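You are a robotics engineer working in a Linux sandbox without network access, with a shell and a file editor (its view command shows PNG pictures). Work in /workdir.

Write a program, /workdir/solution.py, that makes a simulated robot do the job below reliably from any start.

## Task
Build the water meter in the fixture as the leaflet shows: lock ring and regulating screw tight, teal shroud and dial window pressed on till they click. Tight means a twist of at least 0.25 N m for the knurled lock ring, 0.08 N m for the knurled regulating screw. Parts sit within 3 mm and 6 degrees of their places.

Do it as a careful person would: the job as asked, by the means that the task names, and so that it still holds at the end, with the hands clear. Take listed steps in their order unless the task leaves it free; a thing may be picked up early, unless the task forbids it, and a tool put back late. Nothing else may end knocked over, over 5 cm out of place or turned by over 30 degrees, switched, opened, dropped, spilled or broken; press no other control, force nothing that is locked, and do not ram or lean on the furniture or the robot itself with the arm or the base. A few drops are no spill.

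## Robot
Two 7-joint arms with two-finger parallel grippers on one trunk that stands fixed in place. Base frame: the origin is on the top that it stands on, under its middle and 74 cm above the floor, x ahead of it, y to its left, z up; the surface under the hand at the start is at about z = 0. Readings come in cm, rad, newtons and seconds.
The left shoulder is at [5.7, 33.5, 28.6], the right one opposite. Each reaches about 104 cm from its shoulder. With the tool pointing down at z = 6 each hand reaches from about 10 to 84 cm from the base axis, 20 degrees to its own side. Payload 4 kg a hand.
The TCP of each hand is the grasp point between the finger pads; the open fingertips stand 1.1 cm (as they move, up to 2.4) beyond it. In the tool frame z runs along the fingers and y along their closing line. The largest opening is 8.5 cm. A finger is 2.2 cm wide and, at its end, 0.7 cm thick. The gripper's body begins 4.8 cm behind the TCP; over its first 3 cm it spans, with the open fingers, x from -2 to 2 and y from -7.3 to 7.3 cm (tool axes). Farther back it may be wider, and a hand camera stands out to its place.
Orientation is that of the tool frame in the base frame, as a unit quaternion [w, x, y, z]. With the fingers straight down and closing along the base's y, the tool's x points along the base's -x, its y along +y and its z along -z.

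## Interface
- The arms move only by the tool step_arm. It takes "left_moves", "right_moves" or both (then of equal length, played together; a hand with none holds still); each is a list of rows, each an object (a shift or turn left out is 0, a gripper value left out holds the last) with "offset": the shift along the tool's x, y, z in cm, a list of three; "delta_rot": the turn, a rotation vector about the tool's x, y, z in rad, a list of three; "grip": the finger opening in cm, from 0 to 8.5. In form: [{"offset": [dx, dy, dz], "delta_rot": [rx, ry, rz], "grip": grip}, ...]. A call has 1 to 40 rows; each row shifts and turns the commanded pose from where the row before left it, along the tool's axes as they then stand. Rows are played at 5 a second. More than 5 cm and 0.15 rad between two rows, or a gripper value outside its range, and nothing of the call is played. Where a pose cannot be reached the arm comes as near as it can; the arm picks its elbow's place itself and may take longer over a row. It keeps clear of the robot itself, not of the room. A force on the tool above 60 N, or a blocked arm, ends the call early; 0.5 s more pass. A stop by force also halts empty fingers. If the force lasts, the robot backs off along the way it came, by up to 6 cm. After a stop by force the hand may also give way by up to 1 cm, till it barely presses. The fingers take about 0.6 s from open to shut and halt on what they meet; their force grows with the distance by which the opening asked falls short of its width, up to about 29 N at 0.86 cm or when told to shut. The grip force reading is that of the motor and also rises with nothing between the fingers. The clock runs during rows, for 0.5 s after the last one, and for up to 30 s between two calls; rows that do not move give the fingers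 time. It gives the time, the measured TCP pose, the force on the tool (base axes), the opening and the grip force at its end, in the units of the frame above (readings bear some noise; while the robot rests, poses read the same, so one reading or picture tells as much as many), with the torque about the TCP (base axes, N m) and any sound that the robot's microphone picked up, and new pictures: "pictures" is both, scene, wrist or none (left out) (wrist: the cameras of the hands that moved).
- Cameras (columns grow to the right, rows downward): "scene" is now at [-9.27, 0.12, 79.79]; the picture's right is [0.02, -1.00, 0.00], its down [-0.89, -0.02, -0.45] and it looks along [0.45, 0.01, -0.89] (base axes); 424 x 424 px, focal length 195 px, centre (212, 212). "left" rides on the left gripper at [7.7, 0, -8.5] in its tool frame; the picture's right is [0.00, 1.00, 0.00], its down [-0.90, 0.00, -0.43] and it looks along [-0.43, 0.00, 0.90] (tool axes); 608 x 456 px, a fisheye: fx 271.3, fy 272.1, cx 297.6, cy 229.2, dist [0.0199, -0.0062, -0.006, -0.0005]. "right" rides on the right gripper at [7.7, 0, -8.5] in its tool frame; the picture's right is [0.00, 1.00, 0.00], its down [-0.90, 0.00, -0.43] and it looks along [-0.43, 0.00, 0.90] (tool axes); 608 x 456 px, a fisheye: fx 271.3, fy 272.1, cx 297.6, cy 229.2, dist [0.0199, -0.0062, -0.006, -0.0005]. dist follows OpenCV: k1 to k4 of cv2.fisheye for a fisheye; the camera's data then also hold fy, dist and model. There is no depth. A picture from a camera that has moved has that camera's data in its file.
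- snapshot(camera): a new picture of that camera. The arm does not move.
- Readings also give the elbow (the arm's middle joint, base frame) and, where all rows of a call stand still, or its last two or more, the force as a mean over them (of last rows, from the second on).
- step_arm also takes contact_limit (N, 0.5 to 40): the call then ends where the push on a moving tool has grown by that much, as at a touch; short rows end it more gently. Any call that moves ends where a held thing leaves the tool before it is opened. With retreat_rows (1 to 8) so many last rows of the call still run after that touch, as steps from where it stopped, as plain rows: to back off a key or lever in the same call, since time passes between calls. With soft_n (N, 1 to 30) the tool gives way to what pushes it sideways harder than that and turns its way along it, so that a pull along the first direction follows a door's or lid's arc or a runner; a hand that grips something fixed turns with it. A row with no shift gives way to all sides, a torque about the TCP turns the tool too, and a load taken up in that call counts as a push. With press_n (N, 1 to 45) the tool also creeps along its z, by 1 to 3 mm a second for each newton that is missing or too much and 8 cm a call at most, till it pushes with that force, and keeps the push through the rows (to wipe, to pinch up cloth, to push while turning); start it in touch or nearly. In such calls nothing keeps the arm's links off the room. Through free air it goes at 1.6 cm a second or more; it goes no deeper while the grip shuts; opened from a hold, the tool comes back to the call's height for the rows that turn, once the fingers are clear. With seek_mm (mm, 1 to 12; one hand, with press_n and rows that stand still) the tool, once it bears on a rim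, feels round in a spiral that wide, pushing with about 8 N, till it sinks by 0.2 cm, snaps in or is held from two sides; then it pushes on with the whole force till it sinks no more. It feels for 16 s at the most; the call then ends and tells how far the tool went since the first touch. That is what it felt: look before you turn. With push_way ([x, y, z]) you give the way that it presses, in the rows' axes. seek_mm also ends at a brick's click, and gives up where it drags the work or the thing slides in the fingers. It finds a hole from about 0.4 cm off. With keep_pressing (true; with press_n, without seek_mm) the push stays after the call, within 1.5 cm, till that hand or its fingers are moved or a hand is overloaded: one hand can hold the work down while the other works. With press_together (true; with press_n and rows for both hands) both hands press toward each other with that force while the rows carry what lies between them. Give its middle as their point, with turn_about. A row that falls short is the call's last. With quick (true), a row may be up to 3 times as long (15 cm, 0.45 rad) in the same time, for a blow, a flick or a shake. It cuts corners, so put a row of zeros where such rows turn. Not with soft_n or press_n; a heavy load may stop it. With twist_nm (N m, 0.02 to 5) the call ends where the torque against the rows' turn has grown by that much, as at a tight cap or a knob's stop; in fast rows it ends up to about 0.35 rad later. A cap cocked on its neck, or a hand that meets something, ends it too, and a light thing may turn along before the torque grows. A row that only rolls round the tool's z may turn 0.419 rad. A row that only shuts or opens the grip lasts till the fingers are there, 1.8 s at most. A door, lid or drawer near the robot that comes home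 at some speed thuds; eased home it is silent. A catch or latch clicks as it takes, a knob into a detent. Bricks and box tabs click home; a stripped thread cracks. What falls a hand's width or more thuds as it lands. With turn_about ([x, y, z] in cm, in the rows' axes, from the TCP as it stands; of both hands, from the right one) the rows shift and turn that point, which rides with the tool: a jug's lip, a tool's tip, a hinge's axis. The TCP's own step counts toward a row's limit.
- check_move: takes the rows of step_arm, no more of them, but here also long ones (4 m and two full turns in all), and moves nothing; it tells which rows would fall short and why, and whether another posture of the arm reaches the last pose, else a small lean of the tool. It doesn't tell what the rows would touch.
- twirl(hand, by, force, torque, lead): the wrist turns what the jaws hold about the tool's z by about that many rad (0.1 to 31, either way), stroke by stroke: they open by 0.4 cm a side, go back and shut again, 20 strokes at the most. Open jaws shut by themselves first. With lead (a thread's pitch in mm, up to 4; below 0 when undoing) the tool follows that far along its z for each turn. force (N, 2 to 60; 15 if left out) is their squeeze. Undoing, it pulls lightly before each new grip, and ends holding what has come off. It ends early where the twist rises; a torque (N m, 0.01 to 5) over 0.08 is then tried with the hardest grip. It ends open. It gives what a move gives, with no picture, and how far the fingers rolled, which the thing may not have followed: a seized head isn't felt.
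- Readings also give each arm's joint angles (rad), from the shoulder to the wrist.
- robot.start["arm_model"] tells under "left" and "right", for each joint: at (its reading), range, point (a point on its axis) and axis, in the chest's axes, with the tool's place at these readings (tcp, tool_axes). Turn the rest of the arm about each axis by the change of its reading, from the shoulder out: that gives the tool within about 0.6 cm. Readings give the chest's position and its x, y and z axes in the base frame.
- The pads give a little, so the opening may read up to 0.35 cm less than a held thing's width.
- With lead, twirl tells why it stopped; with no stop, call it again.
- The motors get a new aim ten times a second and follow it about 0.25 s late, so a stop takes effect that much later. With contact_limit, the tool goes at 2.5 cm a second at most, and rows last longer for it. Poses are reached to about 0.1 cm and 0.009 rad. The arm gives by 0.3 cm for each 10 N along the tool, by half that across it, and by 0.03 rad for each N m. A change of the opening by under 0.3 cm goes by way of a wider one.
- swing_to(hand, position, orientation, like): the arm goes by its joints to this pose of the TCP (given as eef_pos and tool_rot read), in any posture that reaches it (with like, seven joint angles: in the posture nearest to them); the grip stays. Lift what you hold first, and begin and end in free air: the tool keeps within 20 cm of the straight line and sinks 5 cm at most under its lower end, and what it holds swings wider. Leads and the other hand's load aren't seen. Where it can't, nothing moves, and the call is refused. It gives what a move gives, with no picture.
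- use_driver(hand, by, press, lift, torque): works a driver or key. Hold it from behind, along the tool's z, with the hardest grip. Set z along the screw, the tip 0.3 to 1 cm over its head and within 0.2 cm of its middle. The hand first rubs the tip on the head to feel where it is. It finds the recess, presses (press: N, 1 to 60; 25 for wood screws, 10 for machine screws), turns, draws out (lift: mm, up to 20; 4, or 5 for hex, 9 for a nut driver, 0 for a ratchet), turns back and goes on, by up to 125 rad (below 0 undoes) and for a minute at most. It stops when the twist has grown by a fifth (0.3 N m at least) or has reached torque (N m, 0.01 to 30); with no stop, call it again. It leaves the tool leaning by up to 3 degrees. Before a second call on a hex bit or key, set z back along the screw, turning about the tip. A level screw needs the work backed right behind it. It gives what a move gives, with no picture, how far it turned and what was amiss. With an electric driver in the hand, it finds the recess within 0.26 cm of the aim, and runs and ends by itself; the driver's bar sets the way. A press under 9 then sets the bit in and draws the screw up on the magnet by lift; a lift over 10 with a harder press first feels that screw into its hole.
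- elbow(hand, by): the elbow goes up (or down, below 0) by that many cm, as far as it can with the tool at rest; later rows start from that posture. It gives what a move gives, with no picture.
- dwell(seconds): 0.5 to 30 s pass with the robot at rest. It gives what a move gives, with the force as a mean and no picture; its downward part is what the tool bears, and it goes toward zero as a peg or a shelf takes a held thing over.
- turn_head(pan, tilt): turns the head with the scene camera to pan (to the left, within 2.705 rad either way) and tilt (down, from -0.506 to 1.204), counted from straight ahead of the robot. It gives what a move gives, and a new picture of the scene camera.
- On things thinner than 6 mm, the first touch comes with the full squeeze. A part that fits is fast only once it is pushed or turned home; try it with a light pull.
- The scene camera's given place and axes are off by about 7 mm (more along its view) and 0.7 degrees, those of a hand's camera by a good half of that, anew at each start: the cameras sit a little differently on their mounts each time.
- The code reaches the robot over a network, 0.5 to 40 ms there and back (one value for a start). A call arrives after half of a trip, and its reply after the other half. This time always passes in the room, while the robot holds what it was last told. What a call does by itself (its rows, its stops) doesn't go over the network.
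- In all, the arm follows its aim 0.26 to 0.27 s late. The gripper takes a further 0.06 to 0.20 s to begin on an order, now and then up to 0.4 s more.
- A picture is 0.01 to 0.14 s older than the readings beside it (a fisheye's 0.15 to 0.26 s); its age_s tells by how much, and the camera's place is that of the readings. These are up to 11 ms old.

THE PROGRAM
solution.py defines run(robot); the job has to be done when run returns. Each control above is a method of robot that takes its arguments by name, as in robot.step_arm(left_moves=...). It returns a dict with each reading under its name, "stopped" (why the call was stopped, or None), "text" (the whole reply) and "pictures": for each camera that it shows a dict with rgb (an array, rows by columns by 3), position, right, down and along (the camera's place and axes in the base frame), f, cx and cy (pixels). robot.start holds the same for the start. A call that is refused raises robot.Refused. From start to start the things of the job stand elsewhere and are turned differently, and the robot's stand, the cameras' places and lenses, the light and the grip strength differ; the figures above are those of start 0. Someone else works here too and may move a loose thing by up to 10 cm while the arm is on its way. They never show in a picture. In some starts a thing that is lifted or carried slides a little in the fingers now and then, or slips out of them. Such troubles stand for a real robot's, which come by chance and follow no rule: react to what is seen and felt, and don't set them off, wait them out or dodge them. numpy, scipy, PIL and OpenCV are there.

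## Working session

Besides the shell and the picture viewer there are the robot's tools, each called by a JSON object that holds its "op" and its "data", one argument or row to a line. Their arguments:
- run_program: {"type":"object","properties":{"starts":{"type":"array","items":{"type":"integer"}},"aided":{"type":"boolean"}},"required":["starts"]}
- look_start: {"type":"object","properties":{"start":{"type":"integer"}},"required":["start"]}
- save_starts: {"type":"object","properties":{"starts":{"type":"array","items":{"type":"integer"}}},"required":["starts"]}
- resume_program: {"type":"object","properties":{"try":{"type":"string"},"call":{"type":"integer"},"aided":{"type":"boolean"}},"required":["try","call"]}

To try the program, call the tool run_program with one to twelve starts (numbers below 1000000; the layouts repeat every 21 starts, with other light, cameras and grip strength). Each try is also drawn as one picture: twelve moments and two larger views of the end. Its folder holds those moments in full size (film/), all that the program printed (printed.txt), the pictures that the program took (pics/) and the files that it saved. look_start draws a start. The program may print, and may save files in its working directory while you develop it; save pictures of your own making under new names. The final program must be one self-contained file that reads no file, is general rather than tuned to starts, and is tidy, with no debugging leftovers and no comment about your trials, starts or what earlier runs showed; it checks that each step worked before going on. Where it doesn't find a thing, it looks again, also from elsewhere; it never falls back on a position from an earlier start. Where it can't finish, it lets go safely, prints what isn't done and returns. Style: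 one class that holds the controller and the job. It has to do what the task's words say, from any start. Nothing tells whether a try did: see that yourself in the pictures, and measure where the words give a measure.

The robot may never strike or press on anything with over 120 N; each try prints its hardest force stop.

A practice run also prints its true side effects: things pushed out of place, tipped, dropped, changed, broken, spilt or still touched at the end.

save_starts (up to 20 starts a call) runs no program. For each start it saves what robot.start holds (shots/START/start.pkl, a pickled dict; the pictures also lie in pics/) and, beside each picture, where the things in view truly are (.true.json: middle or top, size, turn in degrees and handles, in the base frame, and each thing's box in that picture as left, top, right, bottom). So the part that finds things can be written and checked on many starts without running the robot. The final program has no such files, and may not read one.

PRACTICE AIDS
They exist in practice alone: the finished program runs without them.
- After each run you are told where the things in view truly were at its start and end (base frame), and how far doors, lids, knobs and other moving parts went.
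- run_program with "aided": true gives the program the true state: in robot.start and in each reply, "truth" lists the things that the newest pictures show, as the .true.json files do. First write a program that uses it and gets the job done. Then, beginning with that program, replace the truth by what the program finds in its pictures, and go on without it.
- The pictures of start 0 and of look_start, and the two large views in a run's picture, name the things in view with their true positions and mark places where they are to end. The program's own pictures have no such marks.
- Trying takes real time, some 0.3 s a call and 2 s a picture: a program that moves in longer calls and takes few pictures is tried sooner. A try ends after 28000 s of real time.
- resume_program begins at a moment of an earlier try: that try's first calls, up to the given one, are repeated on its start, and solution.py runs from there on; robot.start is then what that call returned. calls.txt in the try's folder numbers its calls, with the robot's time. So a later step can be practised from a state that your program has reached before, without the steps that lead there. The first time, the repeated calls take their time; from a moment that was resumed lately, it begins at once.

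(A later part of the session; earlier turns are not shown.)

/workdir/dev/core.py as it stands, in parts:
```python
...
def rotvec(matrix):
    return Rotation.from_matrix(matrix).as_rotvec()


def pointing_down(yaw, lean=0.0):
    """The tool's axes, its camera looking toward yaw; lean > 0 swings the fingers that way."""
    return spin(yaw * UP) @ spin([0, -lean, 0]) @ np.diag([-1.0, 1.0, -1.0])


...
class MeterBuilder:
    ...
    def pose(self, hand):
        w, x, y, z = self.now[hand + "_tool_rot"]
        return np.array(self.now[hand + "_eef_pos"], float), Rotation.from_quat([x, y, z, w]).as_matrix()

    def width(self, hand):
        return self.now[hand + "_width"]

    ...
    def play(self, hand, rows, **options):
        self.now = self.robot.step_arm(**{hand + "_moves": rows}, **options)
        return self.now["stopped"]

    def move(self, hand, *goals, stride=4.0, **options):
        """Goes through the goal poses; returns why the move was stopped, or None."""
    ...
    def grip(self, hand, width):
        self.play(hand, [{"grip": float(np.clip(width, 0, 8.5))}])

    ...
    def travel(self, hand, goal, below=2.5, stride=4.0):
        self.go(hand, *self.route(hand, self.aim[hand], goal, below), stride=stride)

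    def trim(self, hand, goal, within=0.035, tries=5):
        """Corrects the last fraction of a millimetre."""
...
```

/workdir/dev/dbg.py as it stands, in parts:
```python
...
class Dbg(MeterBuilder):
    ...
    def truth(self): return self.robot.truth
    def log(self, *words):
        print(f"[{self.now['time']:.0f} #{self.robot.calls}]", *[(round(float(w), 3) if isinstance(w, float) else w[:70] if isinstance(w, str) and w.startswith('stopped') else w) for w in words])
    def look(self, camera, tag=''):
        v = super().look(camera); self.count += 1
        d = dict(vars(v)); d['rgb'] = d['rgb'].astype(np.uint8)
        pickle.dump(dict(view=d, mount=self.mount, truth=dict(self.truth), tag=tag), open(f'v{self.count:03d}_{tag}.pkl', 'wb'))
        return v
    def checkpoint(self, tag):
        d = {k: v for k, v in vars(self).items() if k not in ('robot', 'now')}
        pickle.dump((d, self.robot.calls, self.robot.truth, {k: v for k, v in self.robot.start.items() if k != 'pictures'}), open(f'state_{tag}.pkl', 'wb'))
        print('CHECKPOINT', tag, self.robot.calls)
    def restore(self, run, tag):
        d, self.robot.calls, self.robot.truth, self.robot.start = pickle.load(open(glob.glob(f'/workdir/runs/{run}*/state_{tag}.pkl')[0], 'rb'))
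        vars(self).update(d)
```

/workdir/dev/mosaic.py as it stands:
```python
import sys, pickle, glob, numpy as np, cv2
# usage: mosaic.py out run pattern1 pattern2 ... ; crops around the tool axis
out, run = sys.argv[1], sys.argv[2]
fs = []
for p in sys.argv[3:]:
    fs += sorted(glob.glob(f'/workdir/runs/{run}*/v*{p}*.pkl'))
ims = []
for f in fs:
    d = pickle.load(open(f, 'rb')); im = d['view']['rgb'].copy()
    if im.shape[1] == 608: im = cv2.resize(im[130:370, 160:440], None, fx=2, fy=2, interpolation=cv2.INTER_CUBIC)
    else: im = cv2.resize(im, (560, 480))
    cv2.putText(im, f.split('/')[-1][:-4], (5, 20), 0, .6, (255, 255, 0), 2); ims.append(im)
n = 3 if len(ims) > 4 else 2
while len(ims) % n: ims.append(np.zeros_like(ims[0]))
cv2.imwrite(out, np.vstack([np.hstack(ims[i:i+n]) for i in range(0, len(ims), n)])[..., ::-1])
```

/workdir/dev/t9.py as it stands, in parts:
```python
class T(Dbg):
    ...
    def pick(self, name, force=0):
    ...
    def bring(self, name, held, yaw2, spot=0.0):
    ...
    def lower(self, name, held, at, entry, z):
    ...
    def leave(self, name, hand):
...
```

View /tmp/m.png

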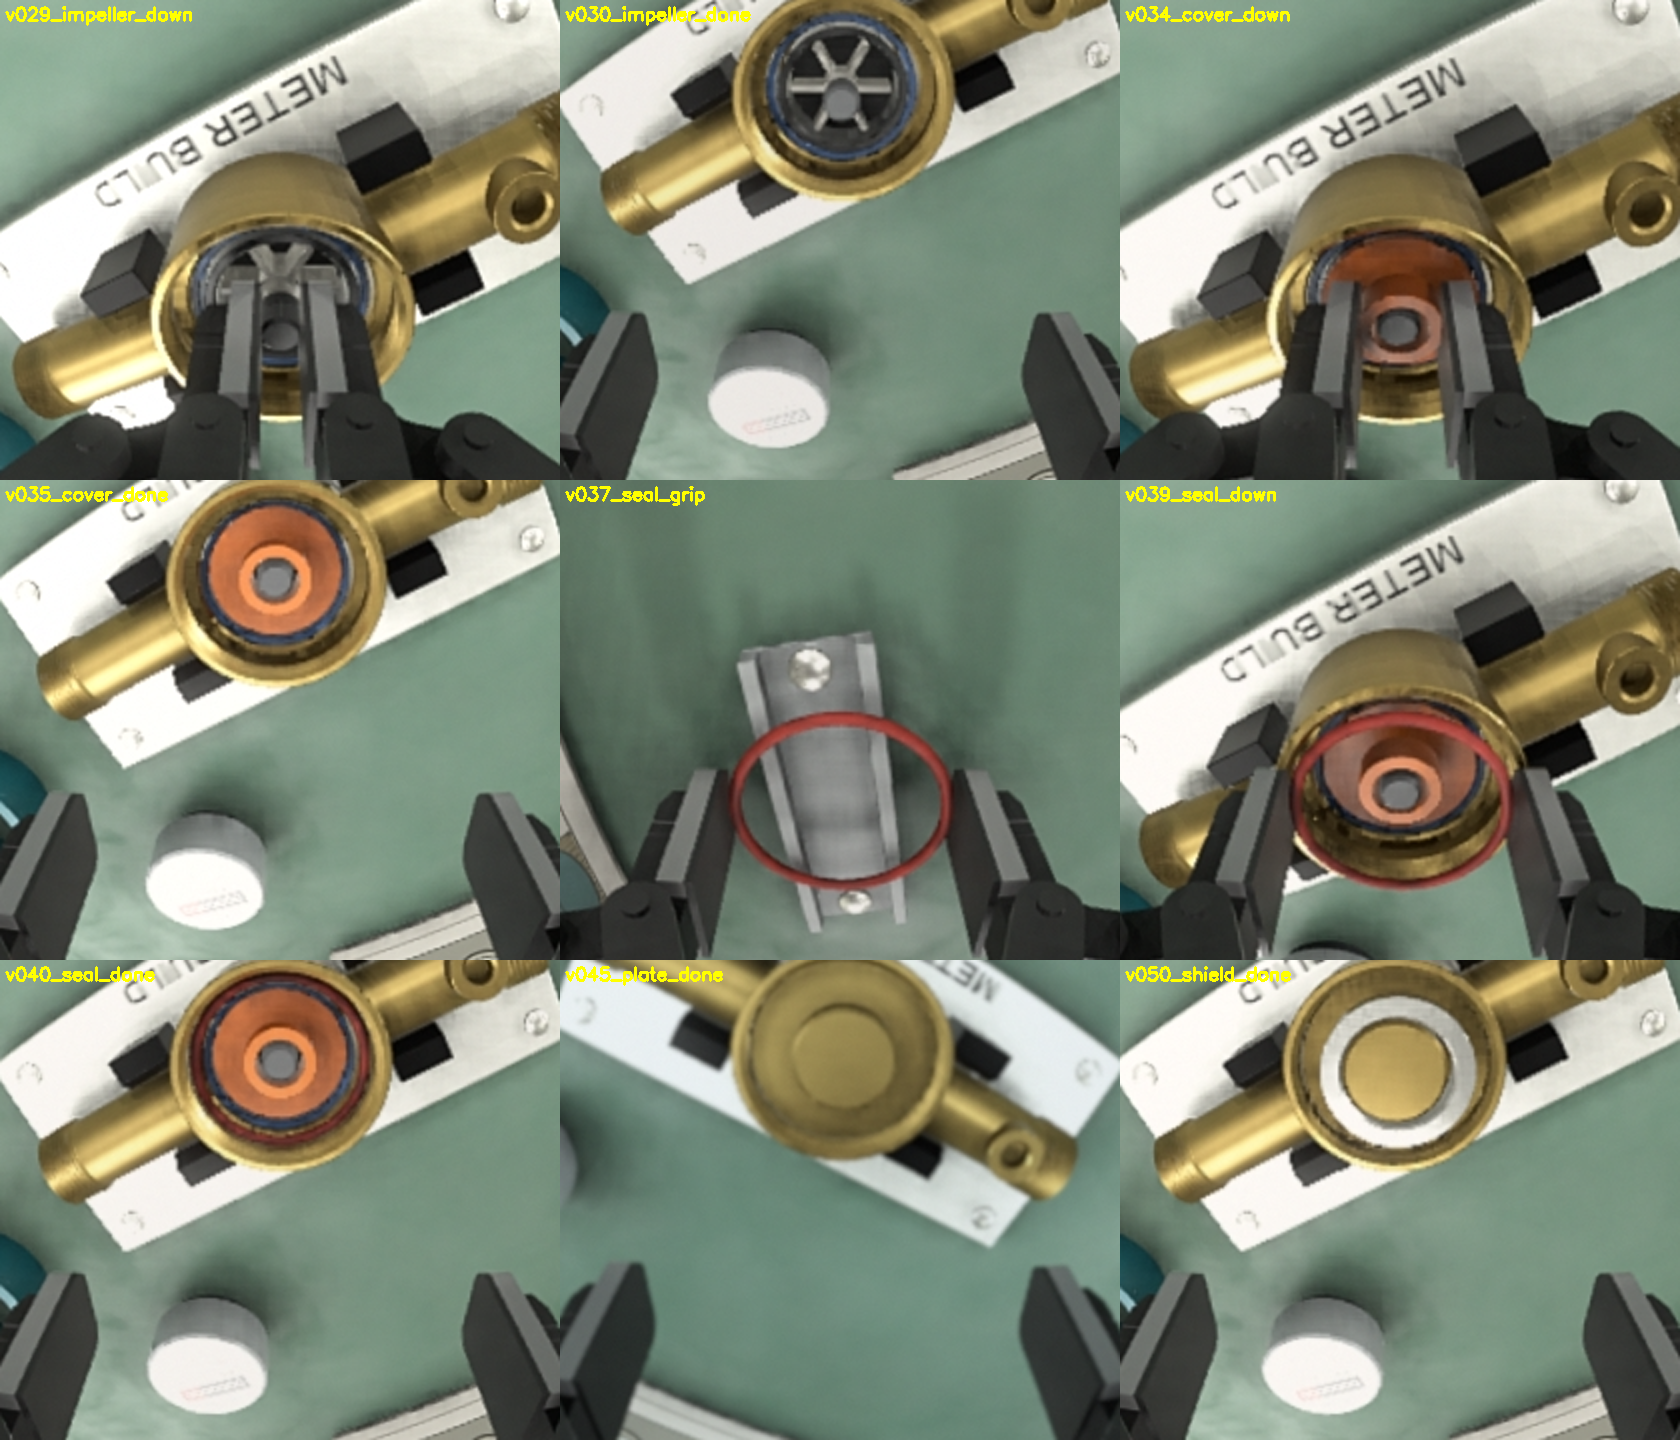

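```bash
cd /workdir; cat > dev/r2.py <<'EOF'
def run(robot):
    b = T(robot); b.restore('013', 'shield'); b.tower = 5.0
    name = 'lock'
    h = b.pick(name); hand = h[0]
    at = b.bring(name, h, -0.5 if h[0] == 'left' else 0.5)
    b.lower(name, h, at, 5.0, 4.0)
    b.checkpoint('lockdown')
    for i in range(3):
        b.now = b.robot.twirl(hand=hand, by=12.0, force=20, torque=0.35, lead=1.5)
        b.aim[hand] = b.pose(hand)
        b.log('twirl', b.now['stopped'], b.pose(hand)[0], b.width(hand), b.now[hand + '_wrist_torque'], b.now[hand + '_force'])
        print(b.now['text'])
        b.look(hand, 'twirl'); print(b.truth['lock'])
        if 'twist' in b.now['text']: break
    b.tower = 6.2
    b.leave(name, hand)
EOF
cat dev/core.py dev/dbg.py dev/t9.py dev/r2.py > solution.py
```

```text
(no output)
```

{"op": "resume_program", "data": {
  "try": "013_start0",
  "call": 316,
  "aided": true
}}

```text
start 0: the program ran to its end; ended at 523 s after 41 calls; force stops 0; side effects: none; picture: runs/014_start0/film.png
truly, at the start (base frame, cm): brass meter body middle [22.0, 31.8, 1.8], turned -113.0 degrees; blue strainer ring middle [35.0, 18.9, 0.9], turned -53.0 degrees; black measuring chamber middle [34.9, 26.6, 0.9], turned -83.0 degrees; white impeller middle [35.3, 34.0, 1.4], turned -101.0 degrees; orange chamber cover middle [42.7, 17.8, 0.7], turned -93.0 degrees; red seal ring middle [41.9, 33.7, 1.0], turned -99.0 degrees; brass sealing plate middle [19.2, -11.2, 0.7], turned -78.0 degrees; steel shield ring middle [22.2, -22.2, 0.5], turned -79.0 degrees; dial register middle [37.7, -4.0, 1.6], turned -96.0 degrees; knurled lock ring middle [33.4, -31.2, 1.1], turned -78.0 degrees; teal shroud middle [30.9, -12.1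, 1.4], turned -93.0 degrees; white dial window middle [49.2, -12.0, 0.7], turned -64.0 degrees; knurled regulating screw middle [42.0, -24.0, 1.8], turned -90.0 degrees; leaflet middle [57.7, 18.2, 13.3], turned -91.0 degrees
truly, at the end (base frame, cm): brass meter body middle [27.5, 4.9, 2.8], turned -89.0 degrees; brass sealing plate middle [27.5, 4.8, 4.3], turned -61.0 degrees; steel shield ring middle [27.4, 4.8, 4.5], turned -72.0 degrees; dial register middle [37.7, -4.0, 1.6], turned -96.0 degrees; knurled lock ring middle [27.5, 4.9, 5.0], turned -34.0 degrees; teal shroud middle [30.9, -12.1, 1.4], turned -93.0 degrees; white dial window middle [49.2, -12.0, 0.7], turned -64.0 degrees; leaflet middle [57.7, 18.2, 13.3], turned -91.0 degrees
force: [0.1, -0.02, -0.02]
left_wrist_torque: [0.0, -0.01, 0.0]
left_width: 8.52
left_grasp_force: 0.1
left_joint angles: [-1.059, 0.513, -0.801, 1.213, 0.36, 1.552, 2.365]
left_elbow: [15.24, 51.01, 65.42]
right_eef_pos: [27.54, 4.9, 7.04]
right_tool_rot: [0.003, 1.0, 0.017, 0.001]
right_force: [0.3, -1.2, -0.1]
right_mean force: [-0.05, 0.03, -0.27]
right_wrist_torque: [0.0, -0.01, 0.04]
right_width: 7.43
right_grasp_force: 0.1
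right_joint angles: [1.089, 0.62, 0.049, 1.862, -0.04, 0.667, -0.983]
right_elbow: [18.0, -11.56, 62.62]
chest position: [0.0, -0.01, 28.57]
chest axes: [[1.0, 0.0, 0.0], [0.0, 1.0, 0.0], [0.0, 0.0, 1.0]]
head pan, tilt: [0.017, 1.1]
fingers rolled: 7.016
strokes: 5
stopped: the twist at the wrist rose to the torque asked for
{'name': 'knurled lock ring', 'centre': [27.5, 4.9, 5.0], 'size': [6.0, 6.0, 2.1], 'yaw': -32.0, 'tilt': 0, 'foot_top_z': [4.0, 6.1]}
   >> 348 twirl ['fingers rolled: 0.017', 'strokes: 2']
[516 #348] twirl the twist at the wrist rose to the torque asked for [27.47  4.91  7.03] 7.41 [-0.01, 0.0, 0.01] [-0.3, 0.1, 0.6]
time: 516.4
left_eef_pos: [45.4, 60.38, 34.28]
left_tool_rot: [0.002, -0.523, 0.853, -0.001]
left_force: [0.2, 0.2, -0.1]
left_mean force: [0.13, 0.22, -0.11]
left_wrist_torque: [0.0, 0.0, -0.01]
left_width: 8.52
left_grasp_force: 0.1
left_joint angles: [-1.059, 0.513, -0.801, 1.213, 0.36, 1.552, 2.365]
left_elbow: [15.24, 51.01, 65.42]
right_eef_pos: [27.47, 4.91, 7.03]
right_tool_rot: [0.003, 1.0, -0.026, 0.001]
right_force: [-0.3, 0.1, 0.6]
right_mean force: [0.12, -0.11, 0.05]
right_wrist_torque: [-0.01, 0.0, 0.01]
right_width: 7.41
right_grasp_force: 0.0
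right_joint angles: [1.105, 0.62, 0.073, 1.866, -0.063, 0.663, -1.047]
right_elbow: [17.4, -11.47, 62.96]
chest position: [0.0, -0.01, 28.57]
chest axes: [[1.0, 0.0, 0.0], [0.0, 1.0, 0.0], [0.0, 0.0, 1.0]]
head pan, tilt: [0.017, 1.1]
fingers rolled: 0.017
strokes: 2
stopped: the twist at the wrist rose to the torque asked for
{'name': 'knurled lock ring', 'centre': [27.5, 4.9, 5.0], 'size': [6.0, 6.0, 2.1], 'yaw': -34.0, 'tilt': 0, 'foot_top_z': [4.0, 6.1]}
[518 #351] move right [27.47  4.91  7.09] miss [0.   0.01 0.06] [0. 0. 0.] F [0.3, -0.1, -0.3] None
[520 #353] move right [27.47  4.91 10.03] miss [ 0.   -0.02  0.02] [ 0.2  -0.01  0.  ] F [0.5, -1.1, -0.6] None
[522 #355] move right [23.48  5.12 12.2 ] miss [-0.08  0.03  0.01] [ 0.19 -0.21  0.  ] F [0.1, 0.4, 0.4] None
lock TRUTH [27.5, 4.9, 5.0] [4.0, 6.1] 0 -34.0
CHECKPOINT lock 357
```

```bash
cd /workdir; grep -v "^left_\|^chest\|^head\|joints allow" runs/014_start0/printed.txt | cut -c1-220 | head -60; python3 dev/mosaic.py /tmp/m.png 014 lock_grip lock_hover lock_down twirl lock_done
```

```text
lock [(0.32, 'right', -33, 0), (0.33, 'right', -48, 0), (0.37, 'right', -18, 0), (0.38, 'right', -63, 0)]
[385 #317] move left [45.36 60.56 34.  ] miss [ 0.05 -0.15  0.26] [-0.07 -0.27  0.  ] F [0.2, -0.1, -0.1] None
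[389 #319] move right [ 33.4 -31.2   7.9] miss [-0.11 -0.08 -0.34] [-0.25 -0.13 -0.18] F [-0.1, 0.0, -0.7] None
lock fit [ 33.49 -31.18   0.  ] 0.6839080459770115 [33.4, -31.2, 1.1]
[393 #323] move right [ 33.49 -31.18   3.5 ] miss [-0.1  -0.05 -0.14] [-0.19  0.06  0.01] F [0.2, -0.6, 0.5] None
[394 #324] move right [ 33.49 -31.18   2.9 ] miss [ 0.03  0.08 -0.03] [-0.13  0.25 -0.18] F [0.9, -0.8, 0.4] None
[397 #328] trim 4 [ 0.   -0.04  0.09]
lock width 6.0 28.7 in hand [0.04 0.   2.99] 0.5636363636363636
[401 #332] move right [ 33.51 -31.23   4.49] miss [-0.15 -0.01  0.11] [-0.19  0.06 -0.18] F [0.3, 0.0, -1.9] None
[405 #333] move right [27.54  5.02 10.49] miss [-0.15  0.07  0.07] [0.  0.  0.3] F [0.4, -0.5, -2.1] None
lock in hand now [0.08 0.02 2.91] 0.3829716526436813 0.536144578313253 w 6.0
[407 #336] move right [27.54  5.02  9.49] miss [-0.11  0.01  0.06] [0.   0.   0.11] F [0.3, 0.6, -1.6] None
[408 #337] move right [27.54  5.02  8.29] miss [-0.02  0.07 -0.03] [0.   0.   0.11] F [0.3, -0.9, -1.1] None
[409 #338] trim 1 [-0.03 -0.03  0.06]
[412 #339] move right [27.54  5.02  6.39] miss [ 0.03 -0.08  1.07] [-0.34 -0.29  0.11] F [-0.1, 0.8, -2.1] stopped in row 12 (right hand): the force on the tool changed by as mu
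lock part at [ 0.04 -0.09  4.47] tips 5.5600000000000005 [-0.1, 0.8, -2.1]
CHECKPOINT lockdown 341
   >> 342 twirl ['fingers rolled: 12.008', 'strokes: 5']
[462 #342] twirl None [27.52  4.94  7.2 ] 7.58 [0.02, -0.04, -0.03] [0.5, -0.6, 0.9]
time: 461.5
right_eef_pos: [27.52, 4.94, 7.2]
right_tool_rot: [0.002, 0.859, 0.512, -0.001]
right_force: [0.5, -0.6, 0.9]
right_mean force: [0.01, -0.03, 0.04]
right_wrist_torque: [0.02, -0.04, -0.03]
right_width: 7.58
right_grasp_force: 0.1
right_joint angles: [0.885, 0.637, -0.25, 1.854, 0.239, 0.684, -0.201]
right_elbow: [22.1, -14.44, 62.34]
fingers rolled: 12.008
strokes: 5
{'name': 'knurled lock ring', 'centre': [27.5, 4.9, 5.2], 'size': [6.0, 6.0, 2.1], 'yaw': 18.0, 'tilt': 0, 'foot_top_z': [4.2, 6.3]}
   >> 345 twirl ['fingers rolled: 7.016', 'strokes: 5']
[503 #345] twirl the twist at the wrist rose to the torque asked for [27.54  4.9   7.04] 7.43 [0.0, -0.01, 0.04] [0.3, -1.2, -0.1]
time: 503.3
right_eef_pos: [27.54, 4.9, 7.04]
right_tool_rot: [0.003, 1.0, 0.017, 0.001]
right_force: [0.3, -1.2, -0.1]
right_mean force: [-0.05, 0.03, -0.27]
right_wrist_torque: [0.0, -0.01, 0.04]
right_width: 7.43
right_grasp_force: 0.1
right_joint angles: [1.089, 0.62, 0.049, 1.862, -0.04, 0.667, -0.983]
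right_elbow: [18.0, -11.56, 62.62]
fingers rolled: 7.016
strokes: 5
stopped: the twist at the wrist rose to the torque asked for
{'name': 'knurled lock ring', 'centre': [27.5, 4.9, 5.0], 'size': [6.0, 6.0, 2.1], 'yaw': -32.0, 'tilt': 0, 'foot_top_z': [4.0, 6.1]}
   >> 348 twirl ['fingers rolled: 0.017', 'strokes: 2']
[516 #348] twirl the twist at the wrist rose to the torque asked for [27.47  4.91  7.03] 7.41 [-0.01, 0.0, 0.01] [-0.3, 0.1, 0.6]
time: 516.4
right_eef_pos: [27.47, 4.91, 7.03]
right_tool_rot: [0.003, 1.0, -0.026, 0.001]
right_force: [-0.3, 0.1, 0.6]
right_mean force: [0.12, -0.11, 0.05]
right_wrist_torque: [-0.01, 0.0, 0.01]
right_width: 7.41
right_grasp_force: 0.0
right_joint angles: [1.105, 0.62, 0.073, 1.866, -0.063, 0.663, -1.047]
right_elbow: [17.4, -11.47, 62.96]
```

View /tmp/m.png

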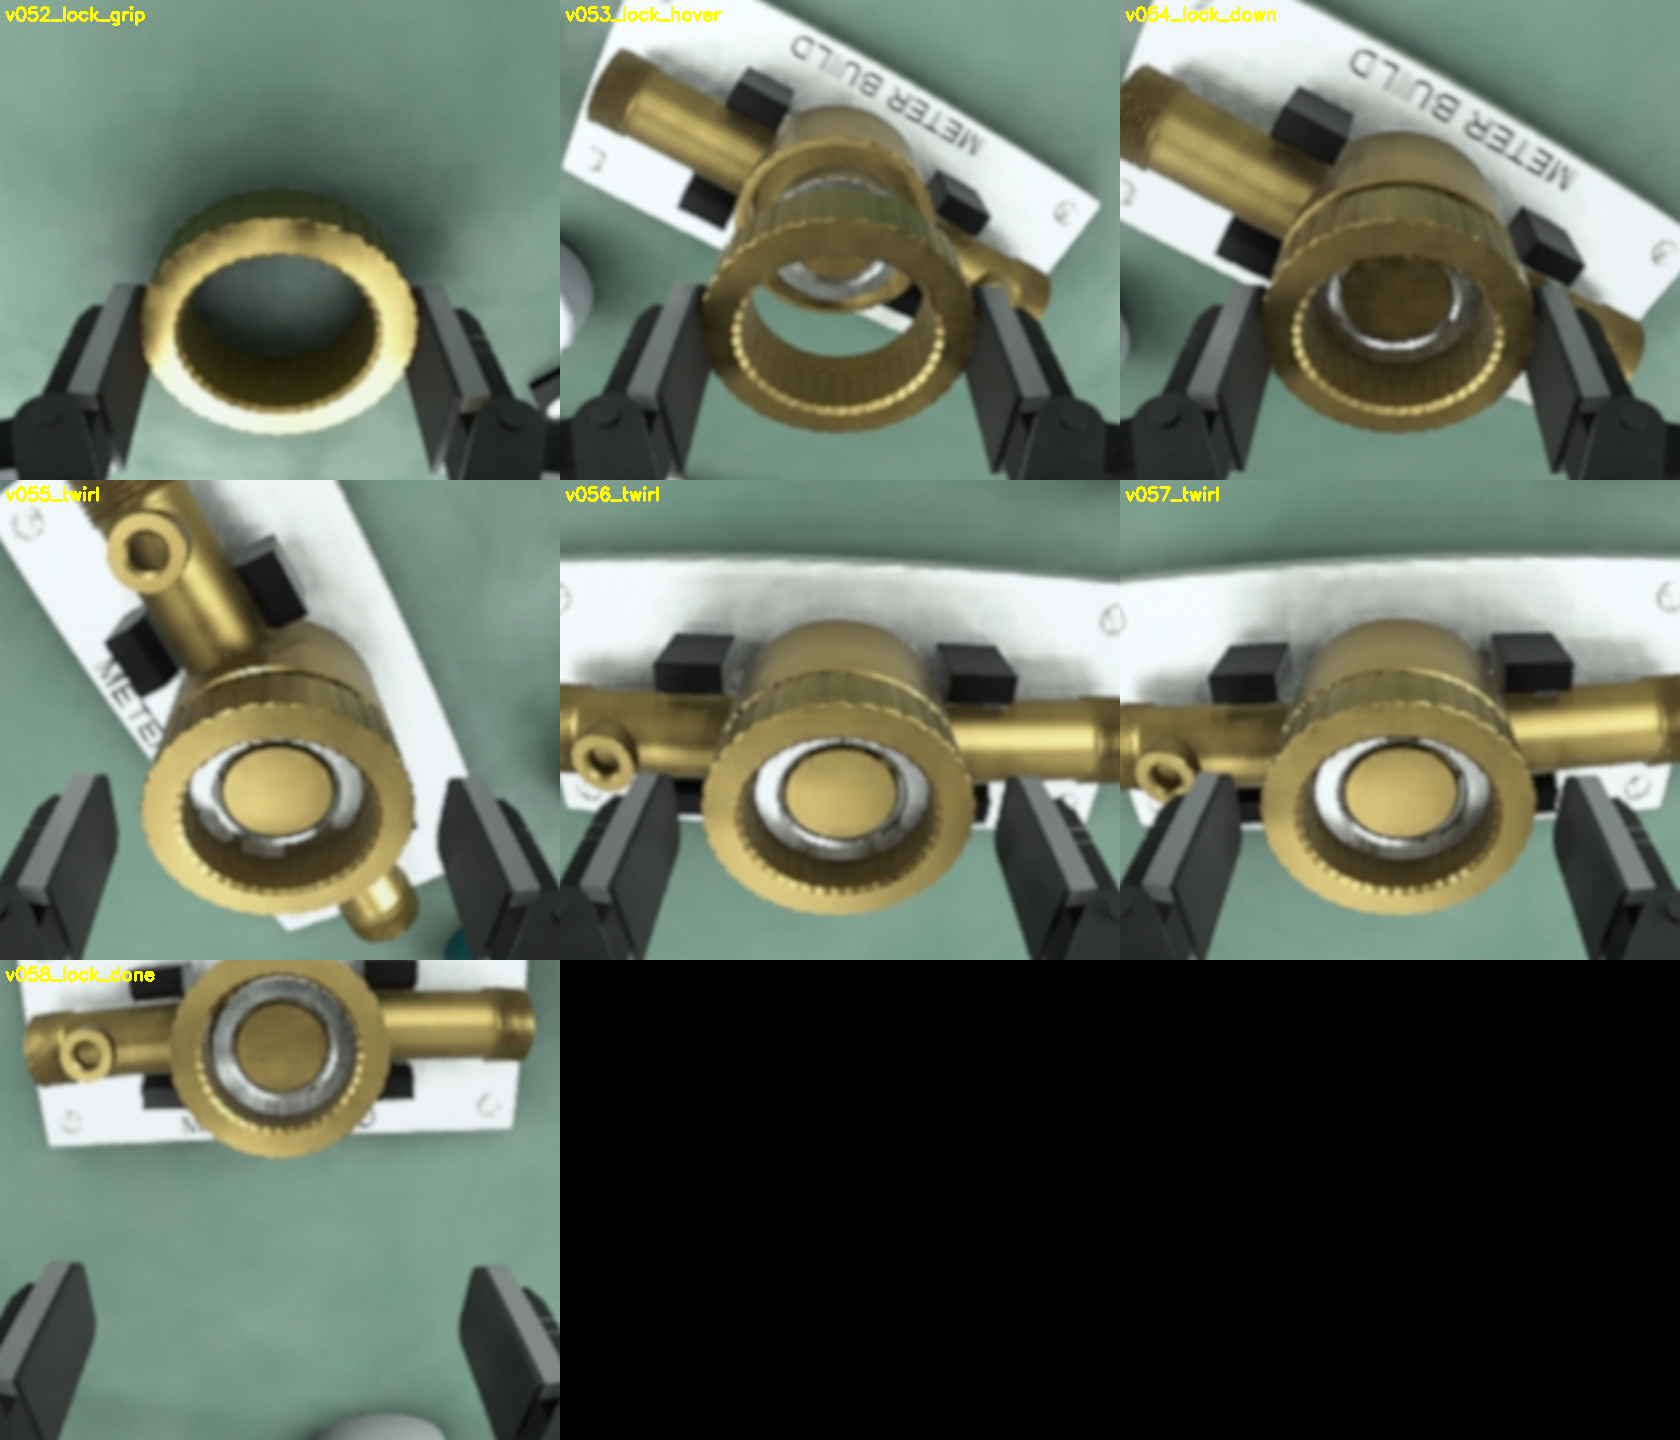

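```bash
cd /workdir; cat > dev/r3.py <<'EOF'
def torque_test(b, hand, name, n, step):
    b.grip(hand, 0)
    for i in range(n):
        b.play(hand, [{'delta_rot': [0, 0, step]}, {}, {}])
        b.robot.snapshot(camera=hand)
        print('  roll', round((i + 1) * step, 3), b.now[hand + '_wrist_torque'], b.now[hand + '_force'], b.truth[name]['yaw'], b.truth['body']['yaw'], rotvec(b.pose(hand)[1] @ pointing_down(0).T))
    b.aim[hand] = b.pose(hand)
def run(robot):
    b = T(robot); b.restore('014', 'lock'); b.tower = 6.1
    b.fixture = (np.array([27.5, 4.9, 0]), b.fixture[1])
    b.travel('right', (np.array([27.5, 4.9, 11]), pointing_down(0.5)))
    for name, entry, seat, top in (('register', 6.1, 5.0, 8.3), ('shroud', 8.0, 5.0, 8.9), ('window', 8.9, 8.0, 9.8)):
        h = b.pick(name); hand = h[0]
        at = b.bring(name, h, -0.5 if h[0] == 'left' else 0.5)
        b.lower(name, h, at, max(entry, b.tower) + 0.3, seat)
        b.checkpoint(name + 'down')
        if name != 'register':
            for f in (5, 10, 15, 20, 25, 30):
                b.play(hand, [{}] * 5, press_n=f)
                p, A = b.pose(hand); b.robot.snapshot(camera=hand)
                b.log('press', f, p + A @ h[3], b.now[hand + '_force'], b.truth[name]['foot_top_z'], b.truth[name]['tilt'])
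                if 'click' in b.now['text']: break
            b.aim[hand] = b.pose(hand)
        b.tower = top
        b.leave(name, hand)
EOF
cat dev/core.py dev/dbg.py dev/t9.py dev/r3.py > solution.py
```

```text
(no output)
```

{"op": "resume_program", "data": {
  "try": "014_start0",
  "call": 357,
  "aided": true
}}

```text
start 0: the program crashed; ended at 600 s after 65 calls; force stops 0; side effects: none; picture: runs/015_start0/film.png
truly, at the start (base frame, cm): brass meter body middle [22.0, 31.8, 1.8], turned -113.0 degrees; blue strainer ring middle [35.0, 18.9, 0.9], turned -53.0 degrees; black measuring chamber middle [34.9, 26.6, 0.9], turned -83.0 degrees; white impeller middle [35.3, 34.0, 1.4], turned -101.0 degrees; orange chamber cover middle [42.7, 17.8, 0.7], turned -93.0 degrees; red seal ring middle [41.9, 33.7, 1.0], turned -99.0 degrees; brass sealing plate middle [19.2, -11.2, 0.7], turned -78.0 degrees; steel shield ring middle [22.2, -22.2, 0.5], turned -79.0 degrees; dial register middle [37.7, -4.0, 1.6], turned -96.0 degrees; knurled lock ring middle [33.4, -31.2, 1.1], turned -78.0 degrees; teal shroud middle [30.9, -12.1, 1.4], turned -93.0 degrees; white dial window middle [49.2, -12.0, 0.7], turned -64.0 degrees; knurled regulating screw middle [42.0, -24.0, 1.8], turned -90.0 degrees; leaflet middle [57.7, 18.2, 13.3], turned -91.0 degrees
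truly, at the end (base frame, cm): brass meter body middle [27.5, 4.9, 2.8], turned -89.0 degrees; brass sealing plate middle [27.4, 4.8, 4.3], turned -61.0 degrees; steel shield ring middle [27.4, 4.8, 4.5], turned -72.0 degrees; dial register middle [27.4, 4.9, 6.8], turned -61.0 degrees; knurled lock ring middle [27.5, 4.9, 5.0], turned -34.0 degrees; teal shroud middle [27.5, 4.9, 7.6], turned -62.0 degrees; white dial window middle [49.2, -12.0, 0.7], turned -64.0 degrees; knurled regulating screw middle [42.0, -24.0, 1.8], turned -90.0 degrees; leaflet middle [57.7, 18.2, 13.3], turned -91.0 degrees
0.19  0.12 -0.02] [0.   0.   0.24] F [0.2, -0.5, 1.6] None
[568 #394] move right [ 30.93 -12.1    3.1 ] miss [ 0.02  0.04 -0.09] [0.   0.   0.24] F [0.3, -0.3, -1.2] None
[568 #394] trim 0 [ 0.02  0.04 -0.09]
shroud width 5.97 29.0 in hand [-0.    0.01  3.01] 0.6867469879518072
[572 #398] move right [ 30.94 -12.06   4.51] miss [ 0.03 -0.01 -0.02] [0.   0.   0.24] F [0.6, -0.9, 0.1] None
[575 #399] move right [27.5   4.89 13.81] miss [-0.01  0.06 -0.16] [-0.19 -0.05  0.11] F [-0.5, -0.5, -0.7] None
shroud in hand now [-0.04  0.01  3.03] 0.6814150081443134 0.6726190476190477 w 5.97
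[577 #402] move right [27.5   4.89 13.11] miss [ 0.01  0.02 -0.02] [-0.19 -0.05  0.11] F [-0.1, -0.3, 0.8] None
[578 #403] move right [27.5   4.89 11.91] miss [ 0.02 -0.09 -0.03] [-0.24  0.14  0.11] F [0.5, -0.9, -0.5] None
[579 #404] trim 1 [ 0.03  0.04 -0.03]
   >> 405 step_arm ['heard: snap']
[586 #405] move right [27.5   4.89  7.41] miss [0.04 0.03 1.69] [-0.19 -0.05 -0.08] F [1.5, 0.6, -2.0] stopped in row 30 (right hand): the force on the tool changed by as mu
shroud part at [0.04 0.02 6.09] tips 7.194 [1.5, 0.6, -2.0]
CHECKPOINT shrouddown 407
[588 #409] press 5 [27.54  4.93  6.09] [3.5, -0.1, 3.0] [6.1, 8.9] 0
[590 #411] press 10 [27.54  4.93  6.09] [2.2, -3.4, 10.8] [6.1, 8.9] 0
[591 #413] press 15 [27.54  4.93  6.09] [1.7, -3.8, 15.9] [6.1, 8.9] 0
[593 #415] press 20 [27.55  4.95  6.04] [1.0, -4.9, 18.0] [6.1, 8.9] 0
[594 #417] press 25 [27.58  4.97  5.52] [0.1, -4.3, 22.0] [6.1, 8.9] 0
[596 #419] press 30 [27.59  4.97  4.83] [1.1, -6.4, 29.5] [6.1, 8.9] 0
[597 #420] move right [27.56  4.96  7.9 ] miss [-0.05  0.01 -0.02] [-0.39 -0.1  -0.  ] F [-0.2, -4.6, 27.9] None
   >> 421 step_arm ['heard: pop']
[600 #422] move right [27.56  4.96 10.84] miss [-0.06  0.   -1.46] [-0.2   0.77 -0.19] F [0.8, 0.1, 0.5] None
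Traceback (most recent call last):
  File "solution.py", line 632, in run
    b.leave(name, hand)
    ~~~~~~~^^^^^^^^^^^^
  File "solution.py", line 602, in leave
    b.go(hand, (p + 3 * UP, R), stride=1)
    ~~~~^^^^^^^^^^^^^^^^^^^^^^^^^^^^^^^^^
  File "solution.py", line 428, in go
    raise RuntimeError(f"the {hand} hand did not get where it should ({stopped or 'out of reach'})")
RuntimeError: the right hand did not get where it should (out of reach)
```

```bash
cd /workdir; cut -c1-220 runs/015_start0/printed.txt | grep -v "None$" | head -30; python3 dev/mosaic.py /tmp/m.png 015 register_above register_hover register_down register_done shroud_hover shroud_down
```

```text
register [(0.02, 'right', -6, 0), (0.04, 'right', 9, 0), (0.07, 'right', -21, 0), (0.09, 'right', 24, 0)]
register fit [37.75 -3.96  0.  ] 0.4897959183673469 [37.7, -4.0, 1.6]
[538 #365] trim 0 [-0.02 -0.01  0.07]
register width 5.04 28.7 in hand [-0.02 -0.    3.96] 0.36666666666666664
register in hand now [-0.2   0.01  4.21] 0.5841814429935694 0.7333333333333333 w 5.04
[550 #377] trim 2 [ 0.02 -0.05 -0.04]
[554 #378] move right [27.48  4.89  8.36] miss [ 0.09 -0.02  0.8 ] [ 0.19  0.05 -0.28] F [0.2, 0.0, 0.8] stopped in row 17 (right hand): the force on the tool changed by as mu
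register part at [ 0.09 -0.01  5.2 ] tips 7.068 [0.2, 0.0, 0.8]
CHECKPOINT registerdown 380
register TRUTH [27.6, 4.9, 6.8] [5.2, 8.4] 0 -61.0
CHECKPOINT register 387
shroud [(0.0, 'right', -3, 0), (0.05, 'right', -18, 0), (0.06, 'right', 12, 0), (0.1, 'right', -33, 0)]
shroud fit [ 30.93 -12.1    0.  ] 0.7727272727272727 [30.9, -12.1, 1.4]
[568 #394] trim 0 [ 0.02  0.04 -0.09]
shroud width 5.97 29.0 in hand [-0.    0.01  3.01] 0.6867469879518072
shroud in hand now [-0.04  0.01  3.03] 0.6814150081443134 0.6726190476190477 w 5.97
[579 #404] trim 1 [ 0.03  0.04 -0.03]
   >> 405 step_arm ['heard: snap']
[586 #405] move right [27.5   4.89  7.41] miss [0.04 0.03 1.69] [-0.19 -0.05 -0.08] F [1.5, 0.6, -2.0] stopped in row 30 (right hand): the force on the tool changed by as mu
shroud part at [0.04 0.02 6.09] tips 7.194 [1.5, 0.6, -2.0]
CHECKPOINT shrouddown 407
[588 #409] press 5 [27.54  4.93  6.09] [3.5, -0.1, 3.0] [6.1, 8.9] 0
[590 #411] press 10 [27.54  4.93  6.09] [2.2, -3.4, 10.8] [6.1, 8.9] 0
[591 #413] press 15 [27.54  4.93  6.09] [1.7, -3.8, 15.9] [6.1, 8.9] 0
[593 #415] press 20 [27.55  4.95  6.04] [1.0, -4.9, 18.0] [6.1, 8.9] 0
[594 #417] press 25 [27.58  4.97  5.52] [0.1, -4.3, 22.0] [6.1, 8.9] 0
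[596 #419] press 30 [27.59  4.97  4.83] [1.1, -6.4, 29.5] [6.1, 8.9] 0
   >> 421 step_arm ['heard: pop']
Traceback (most recent call last):
```

View /tmp/m.png

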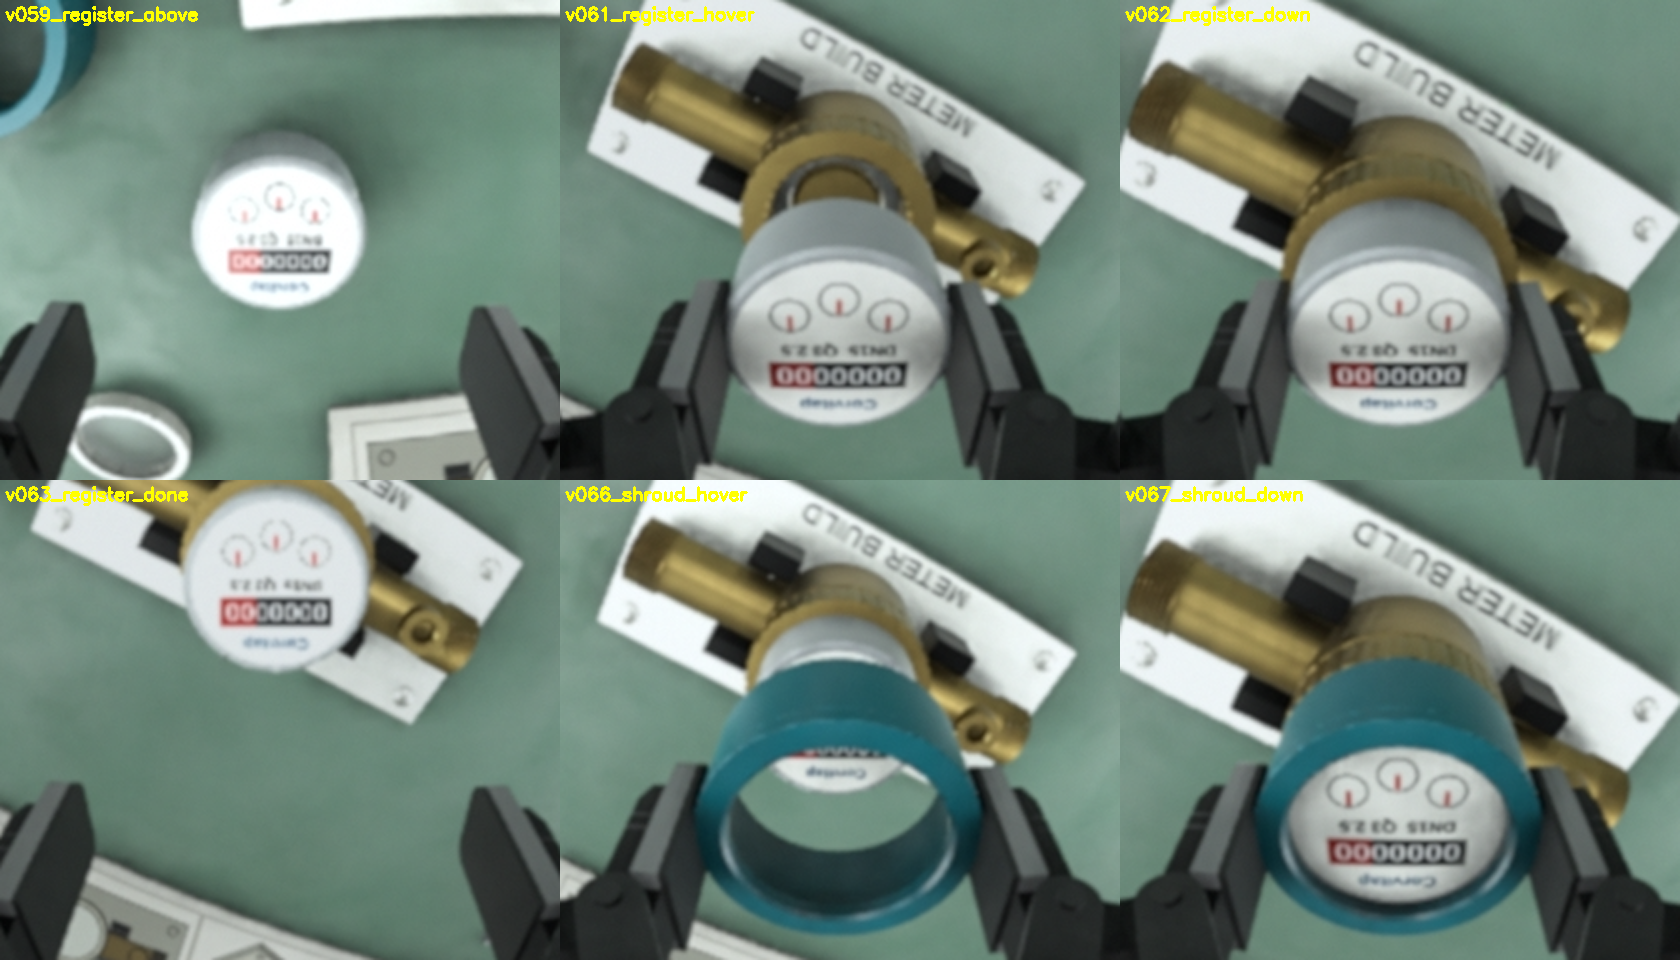

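```bash
cd /workdir; cat > dev/r4.py <<'EOF'
def st(b, hand, h, name, tag):
    p, A = b.pose(hand); t = b.now['text']; r = b.robot.dwell(seconds=0.5)
    b.log(tag, p + A @ h[3], b.now[hand + '_force'], r[hand + '_force'], r.get(hand + '_mean force'))
def run(robot):
    b = T(robot); b.restore('015', 'register')
    for name, entry, seat, top in (('shroud', 8.4, 6.1, 8.9), ('window', 9.0, 8.6, 9.9)):
        h = b.pick(name); hand = h[0]
        at = b.bring(name, h, -0.5 if h[0] == 'left' else 0.5)
        b.move(hand, at(entry + 0.4), stride=0.5, contact_limit=5); b.trim(hand, at(entry + 0.4))
        b.move(hand, at(seat + 0.6), stride=0.15, contact_limit=4)
        b.checkpoint(name + 'near')
        for i in range(14):
            b.play(hand, [{'offset': [0, 0, 0.08]}]); st(b, hand, h, name, 'down')
            if b.now[hand + '_force'][2] > 14: break
        b.look(hand, name + '_down'); print(b.truth[name])
        for i in range(16):
            b.play(hand, [{'offset': [0, 0, -0.08]}]); st(b, hand, h, name, 'up')
            if 'pop' in b.now['text'] or b.now[hand + '_force'][2] < -14: break
        for i in range(16):
            b.play(hand, [{'offset': [0, 0, 0.08]}]); st(b, hand, h, name, 'down')
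            if b.now[hand + '_force'][2] > 12: break
        while b.now[hand + '_force'][2] > 2:
            b.play(hand, [{'offset': [0, 0, -0.08]}]); st(b, hand, h, name, 'relieve')
        b.aim[hand] = b.pose(hand)
        b.tower = top
        b.leave(name, hand)
EOF
cat dev/core.py dev/dbg.py dev/t9.py dev/r4.py > solution.py
```

```text
(no output)
```

{"op": "resume_program", "data": {
  "try": "015_start0",
  "call": 387,
  "aided": true
}}

```text
start 0: the program ran to its end; ended at 782 s after 241 calls; force stops 0; side effects: none; picture: runs/016_start0/film.png
truly, at the start (base frame, cm): brass meter body middle [22.0, 31.8, 1.8], turned -113.0 degrees; blue strainer ring middle [35.0, 18.9, 0.9], turned -53.0 degrees; black measuring chamber middle [34.9, 26.6, 0.9], turned -83.0 degrees; white impeller middle [35.3, 34.0, 1.4], turned -101.0 degrees; orange chamber cover middle [42.7, 17.8, 0.7], turned -93.0 degrees; red seal ring middle [41.9, 33.7, 1.0], turned -99.0 degrees; brass sealing plate middle [19.2, -11.2, 0.7], turned -78.0 degrees; steel shield ring middle [22.2, -22.2, 0.5], turned -79.0 degrees; dial register middle [37.7, -4.0, 1.6], turned -96.0 degrees; knurled lock ring middle [33.4, -31.2, 1.1], turned -78.0 degrees; teal shroud middle [30.9, -12.1, 1.4], turned -93.0 degrees; white dial window middle [49.2, -12.0, 0.7], turned -64.0 degrees; knurled regulating screw middle [42.0, -24.0, 1.8], turned -90.0 degrees; leaflet middle [57.7, 18.2, 13.3], turned -91.0 degrees
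truly, at the end (base frame, cm): brass meter body middle [27.5, 4.9, 2.8], turned -90.0 degrees; dial register middle [27.5, 4.8, 6.8], turned -61.0 degrees; knurled lock ring middle [27.5, 4.9, 5.0], turned -34.0 degrees; teal shroud middle [27.5, 4.9, 7.5], turned -60.0 degrees; white dial window middle [27.4, 4.8, 9.2], turned -16.0 degrees; knurled regulating screw middle [42.0, -24.0, 1.8], turned -90.0 degrees; leaflet middle [57.7, 18.2, 13.3], turned -91.0 degrees
] [2.0, 2.1, 3.9] [2.65, 1.13, 4.67]
[738 #579] up [27.58  5.01  8.53] [1.3, -0.4, 4.8] [1.3, -0.2, 5.5] [1.17, -0.53, 5.45]
[740 #581] up [27.57  5.01  8.53] [2.3, -1.1, 2.8] [2.3, 0.2, 3.4] [2.95, 0.26, 2.84]
[741 #583] up [27.55  4.97  8.54] [2.5, 1.7, 0.0] [2.0, 1.2, 0.9] [2.76, 1.77, 0.62]
[743 #585] up [27.55  4.97  8.54] [3.5, 0.8, -1.3] [3.7, 0.9, -1.0] [3.34, 1.44, -1.56]
   >> 586 step_arm ['heard: pop']
[745 #587] up [27.49  4.91  8.73] [1.3, 1.1, -0.3] [1.3, 0.4, -0.7] [1.09, 0.87, 0.01]
[747 #589] down [27.5   4.93  8.64] [0.5, 0.1, 0.4] [0.8, 0.7, 0.0] [0.57, 0.74, 0.43]
[748 #591] down [27.51  4.94  8.61] [1.0, 0.0, 2.2] [0.9, -0.5, 2.5] [0.73, 0.62, 2.27]
   >> 592 step_arm ['heard: snap']
[750 #593] down [27.54  4.96  8.54] [1.4, 1.7, 0.6] [1.9, 1.5, 1.8] [1.09, 1.67, 1.13]
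[752 #595] down [27.55  4.97  8.53] [1.5, 0.2, 5.4] [1.1, 0.6, 5.6] [0.77, 0.2, 5.09]
[754 #597] down [27.56  4.97  8.53] [2.1, 0.5, 5.6] [2.3, 0.4, 4.8] [2.16, 0.13, 4.77]
[756 #599] down [27.55  4.97  8.53] [0.7, -0.2, 8.3] [1.3, -1.2, 7.2] [0.27, -0.36, 7.2]
[757 #601] down [27.56  4.96  8.53] [1.2, 1.4, 8.3] [1.1, 0.6, 9.1] [0.22, 0.92, 9.05]
[759 #603] down [27.56  4.96  8.53] [-0.5, 1.8, 9.4] [0.1, 1.4, 9.2] [0.29, 0.72, 8.69]
[761 #605] down [27.56  4.97  8.52] [1.8, -1.0, 11.5] [1.4, -1.6, 11.3] [1.74, -1.23, 11.69]
[763 #607] down [27.56  4.97  8.52] [-0.2, -0.1, 13.5] [0.0, -0.3, 12.9] [0.21, -0.21, 13.21]
[764 #609] relieve [27.56  4.98  8.52] [1.9, -2.0, 11.4] [1.1, -2.1, 11.9] [1.44, -1.04, 11.24]
[766 #611] relieve [27.56  4.97  8.52] [2.1, 0.1, 10.2] [1.1, 1.4, 9.8] [1.97, 1.16, 8.97]
[768 #613] relieve [27.55  4.97  8.52] [2.7, 0.3, 8.7] [1.2, 1.3, 7.7] [2.12, 1.14, 8.73]
[770 #615] relieve [27.55  4.97  8.52] [2.7, 1.9, 6.6] [2.1, 1.2, 6.3] [1.97, 1.77, 6.62]
[772 #617] relieve [27.55  4.98  8.52] [2.6, 2.1, 3.9] [2.2, 2.5, 4.0] [2.37, 2.68, 4.04]
[773 #619] relieve [27.55  4.98  8.53] [1.9, 3.1, 2.6] [2.5, 2.4, 2.2] [2.24, 2.77, 1.89]
   >> 620 step_arm ['heard: pop']
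[775 #621] relieve [27.48  4.91  8.54] [1.1, 2.5, -0.1] [0.5, 0.5, 1.1] [1.07, 1.4, 0.67]
[777 #622] move right [27.46  4.85 10.93] miss [ 0.01  0.01 -0.06] [-0.24  0.14 -0.  ] F [0.6, 0.2, 0.3] None
[779 #624] move right [27.46  4.85 13.87] miss [-0.01  0.06 -0.03] [-0.24  0.14 -0.  ] F [0.1, -0.5, -1.1] None
[781 #626] move right [30.96  6.78 15.9 ] miss [ 0.01  0.   -0.04] [-0.29  0.34  0.  ] F [0.7, 0.4, 0.2] None
window TRUTH [27.4, 4.8, 9.2] [8.5, 9.8] 0 -16.0
CHECKPOINT window 628
```

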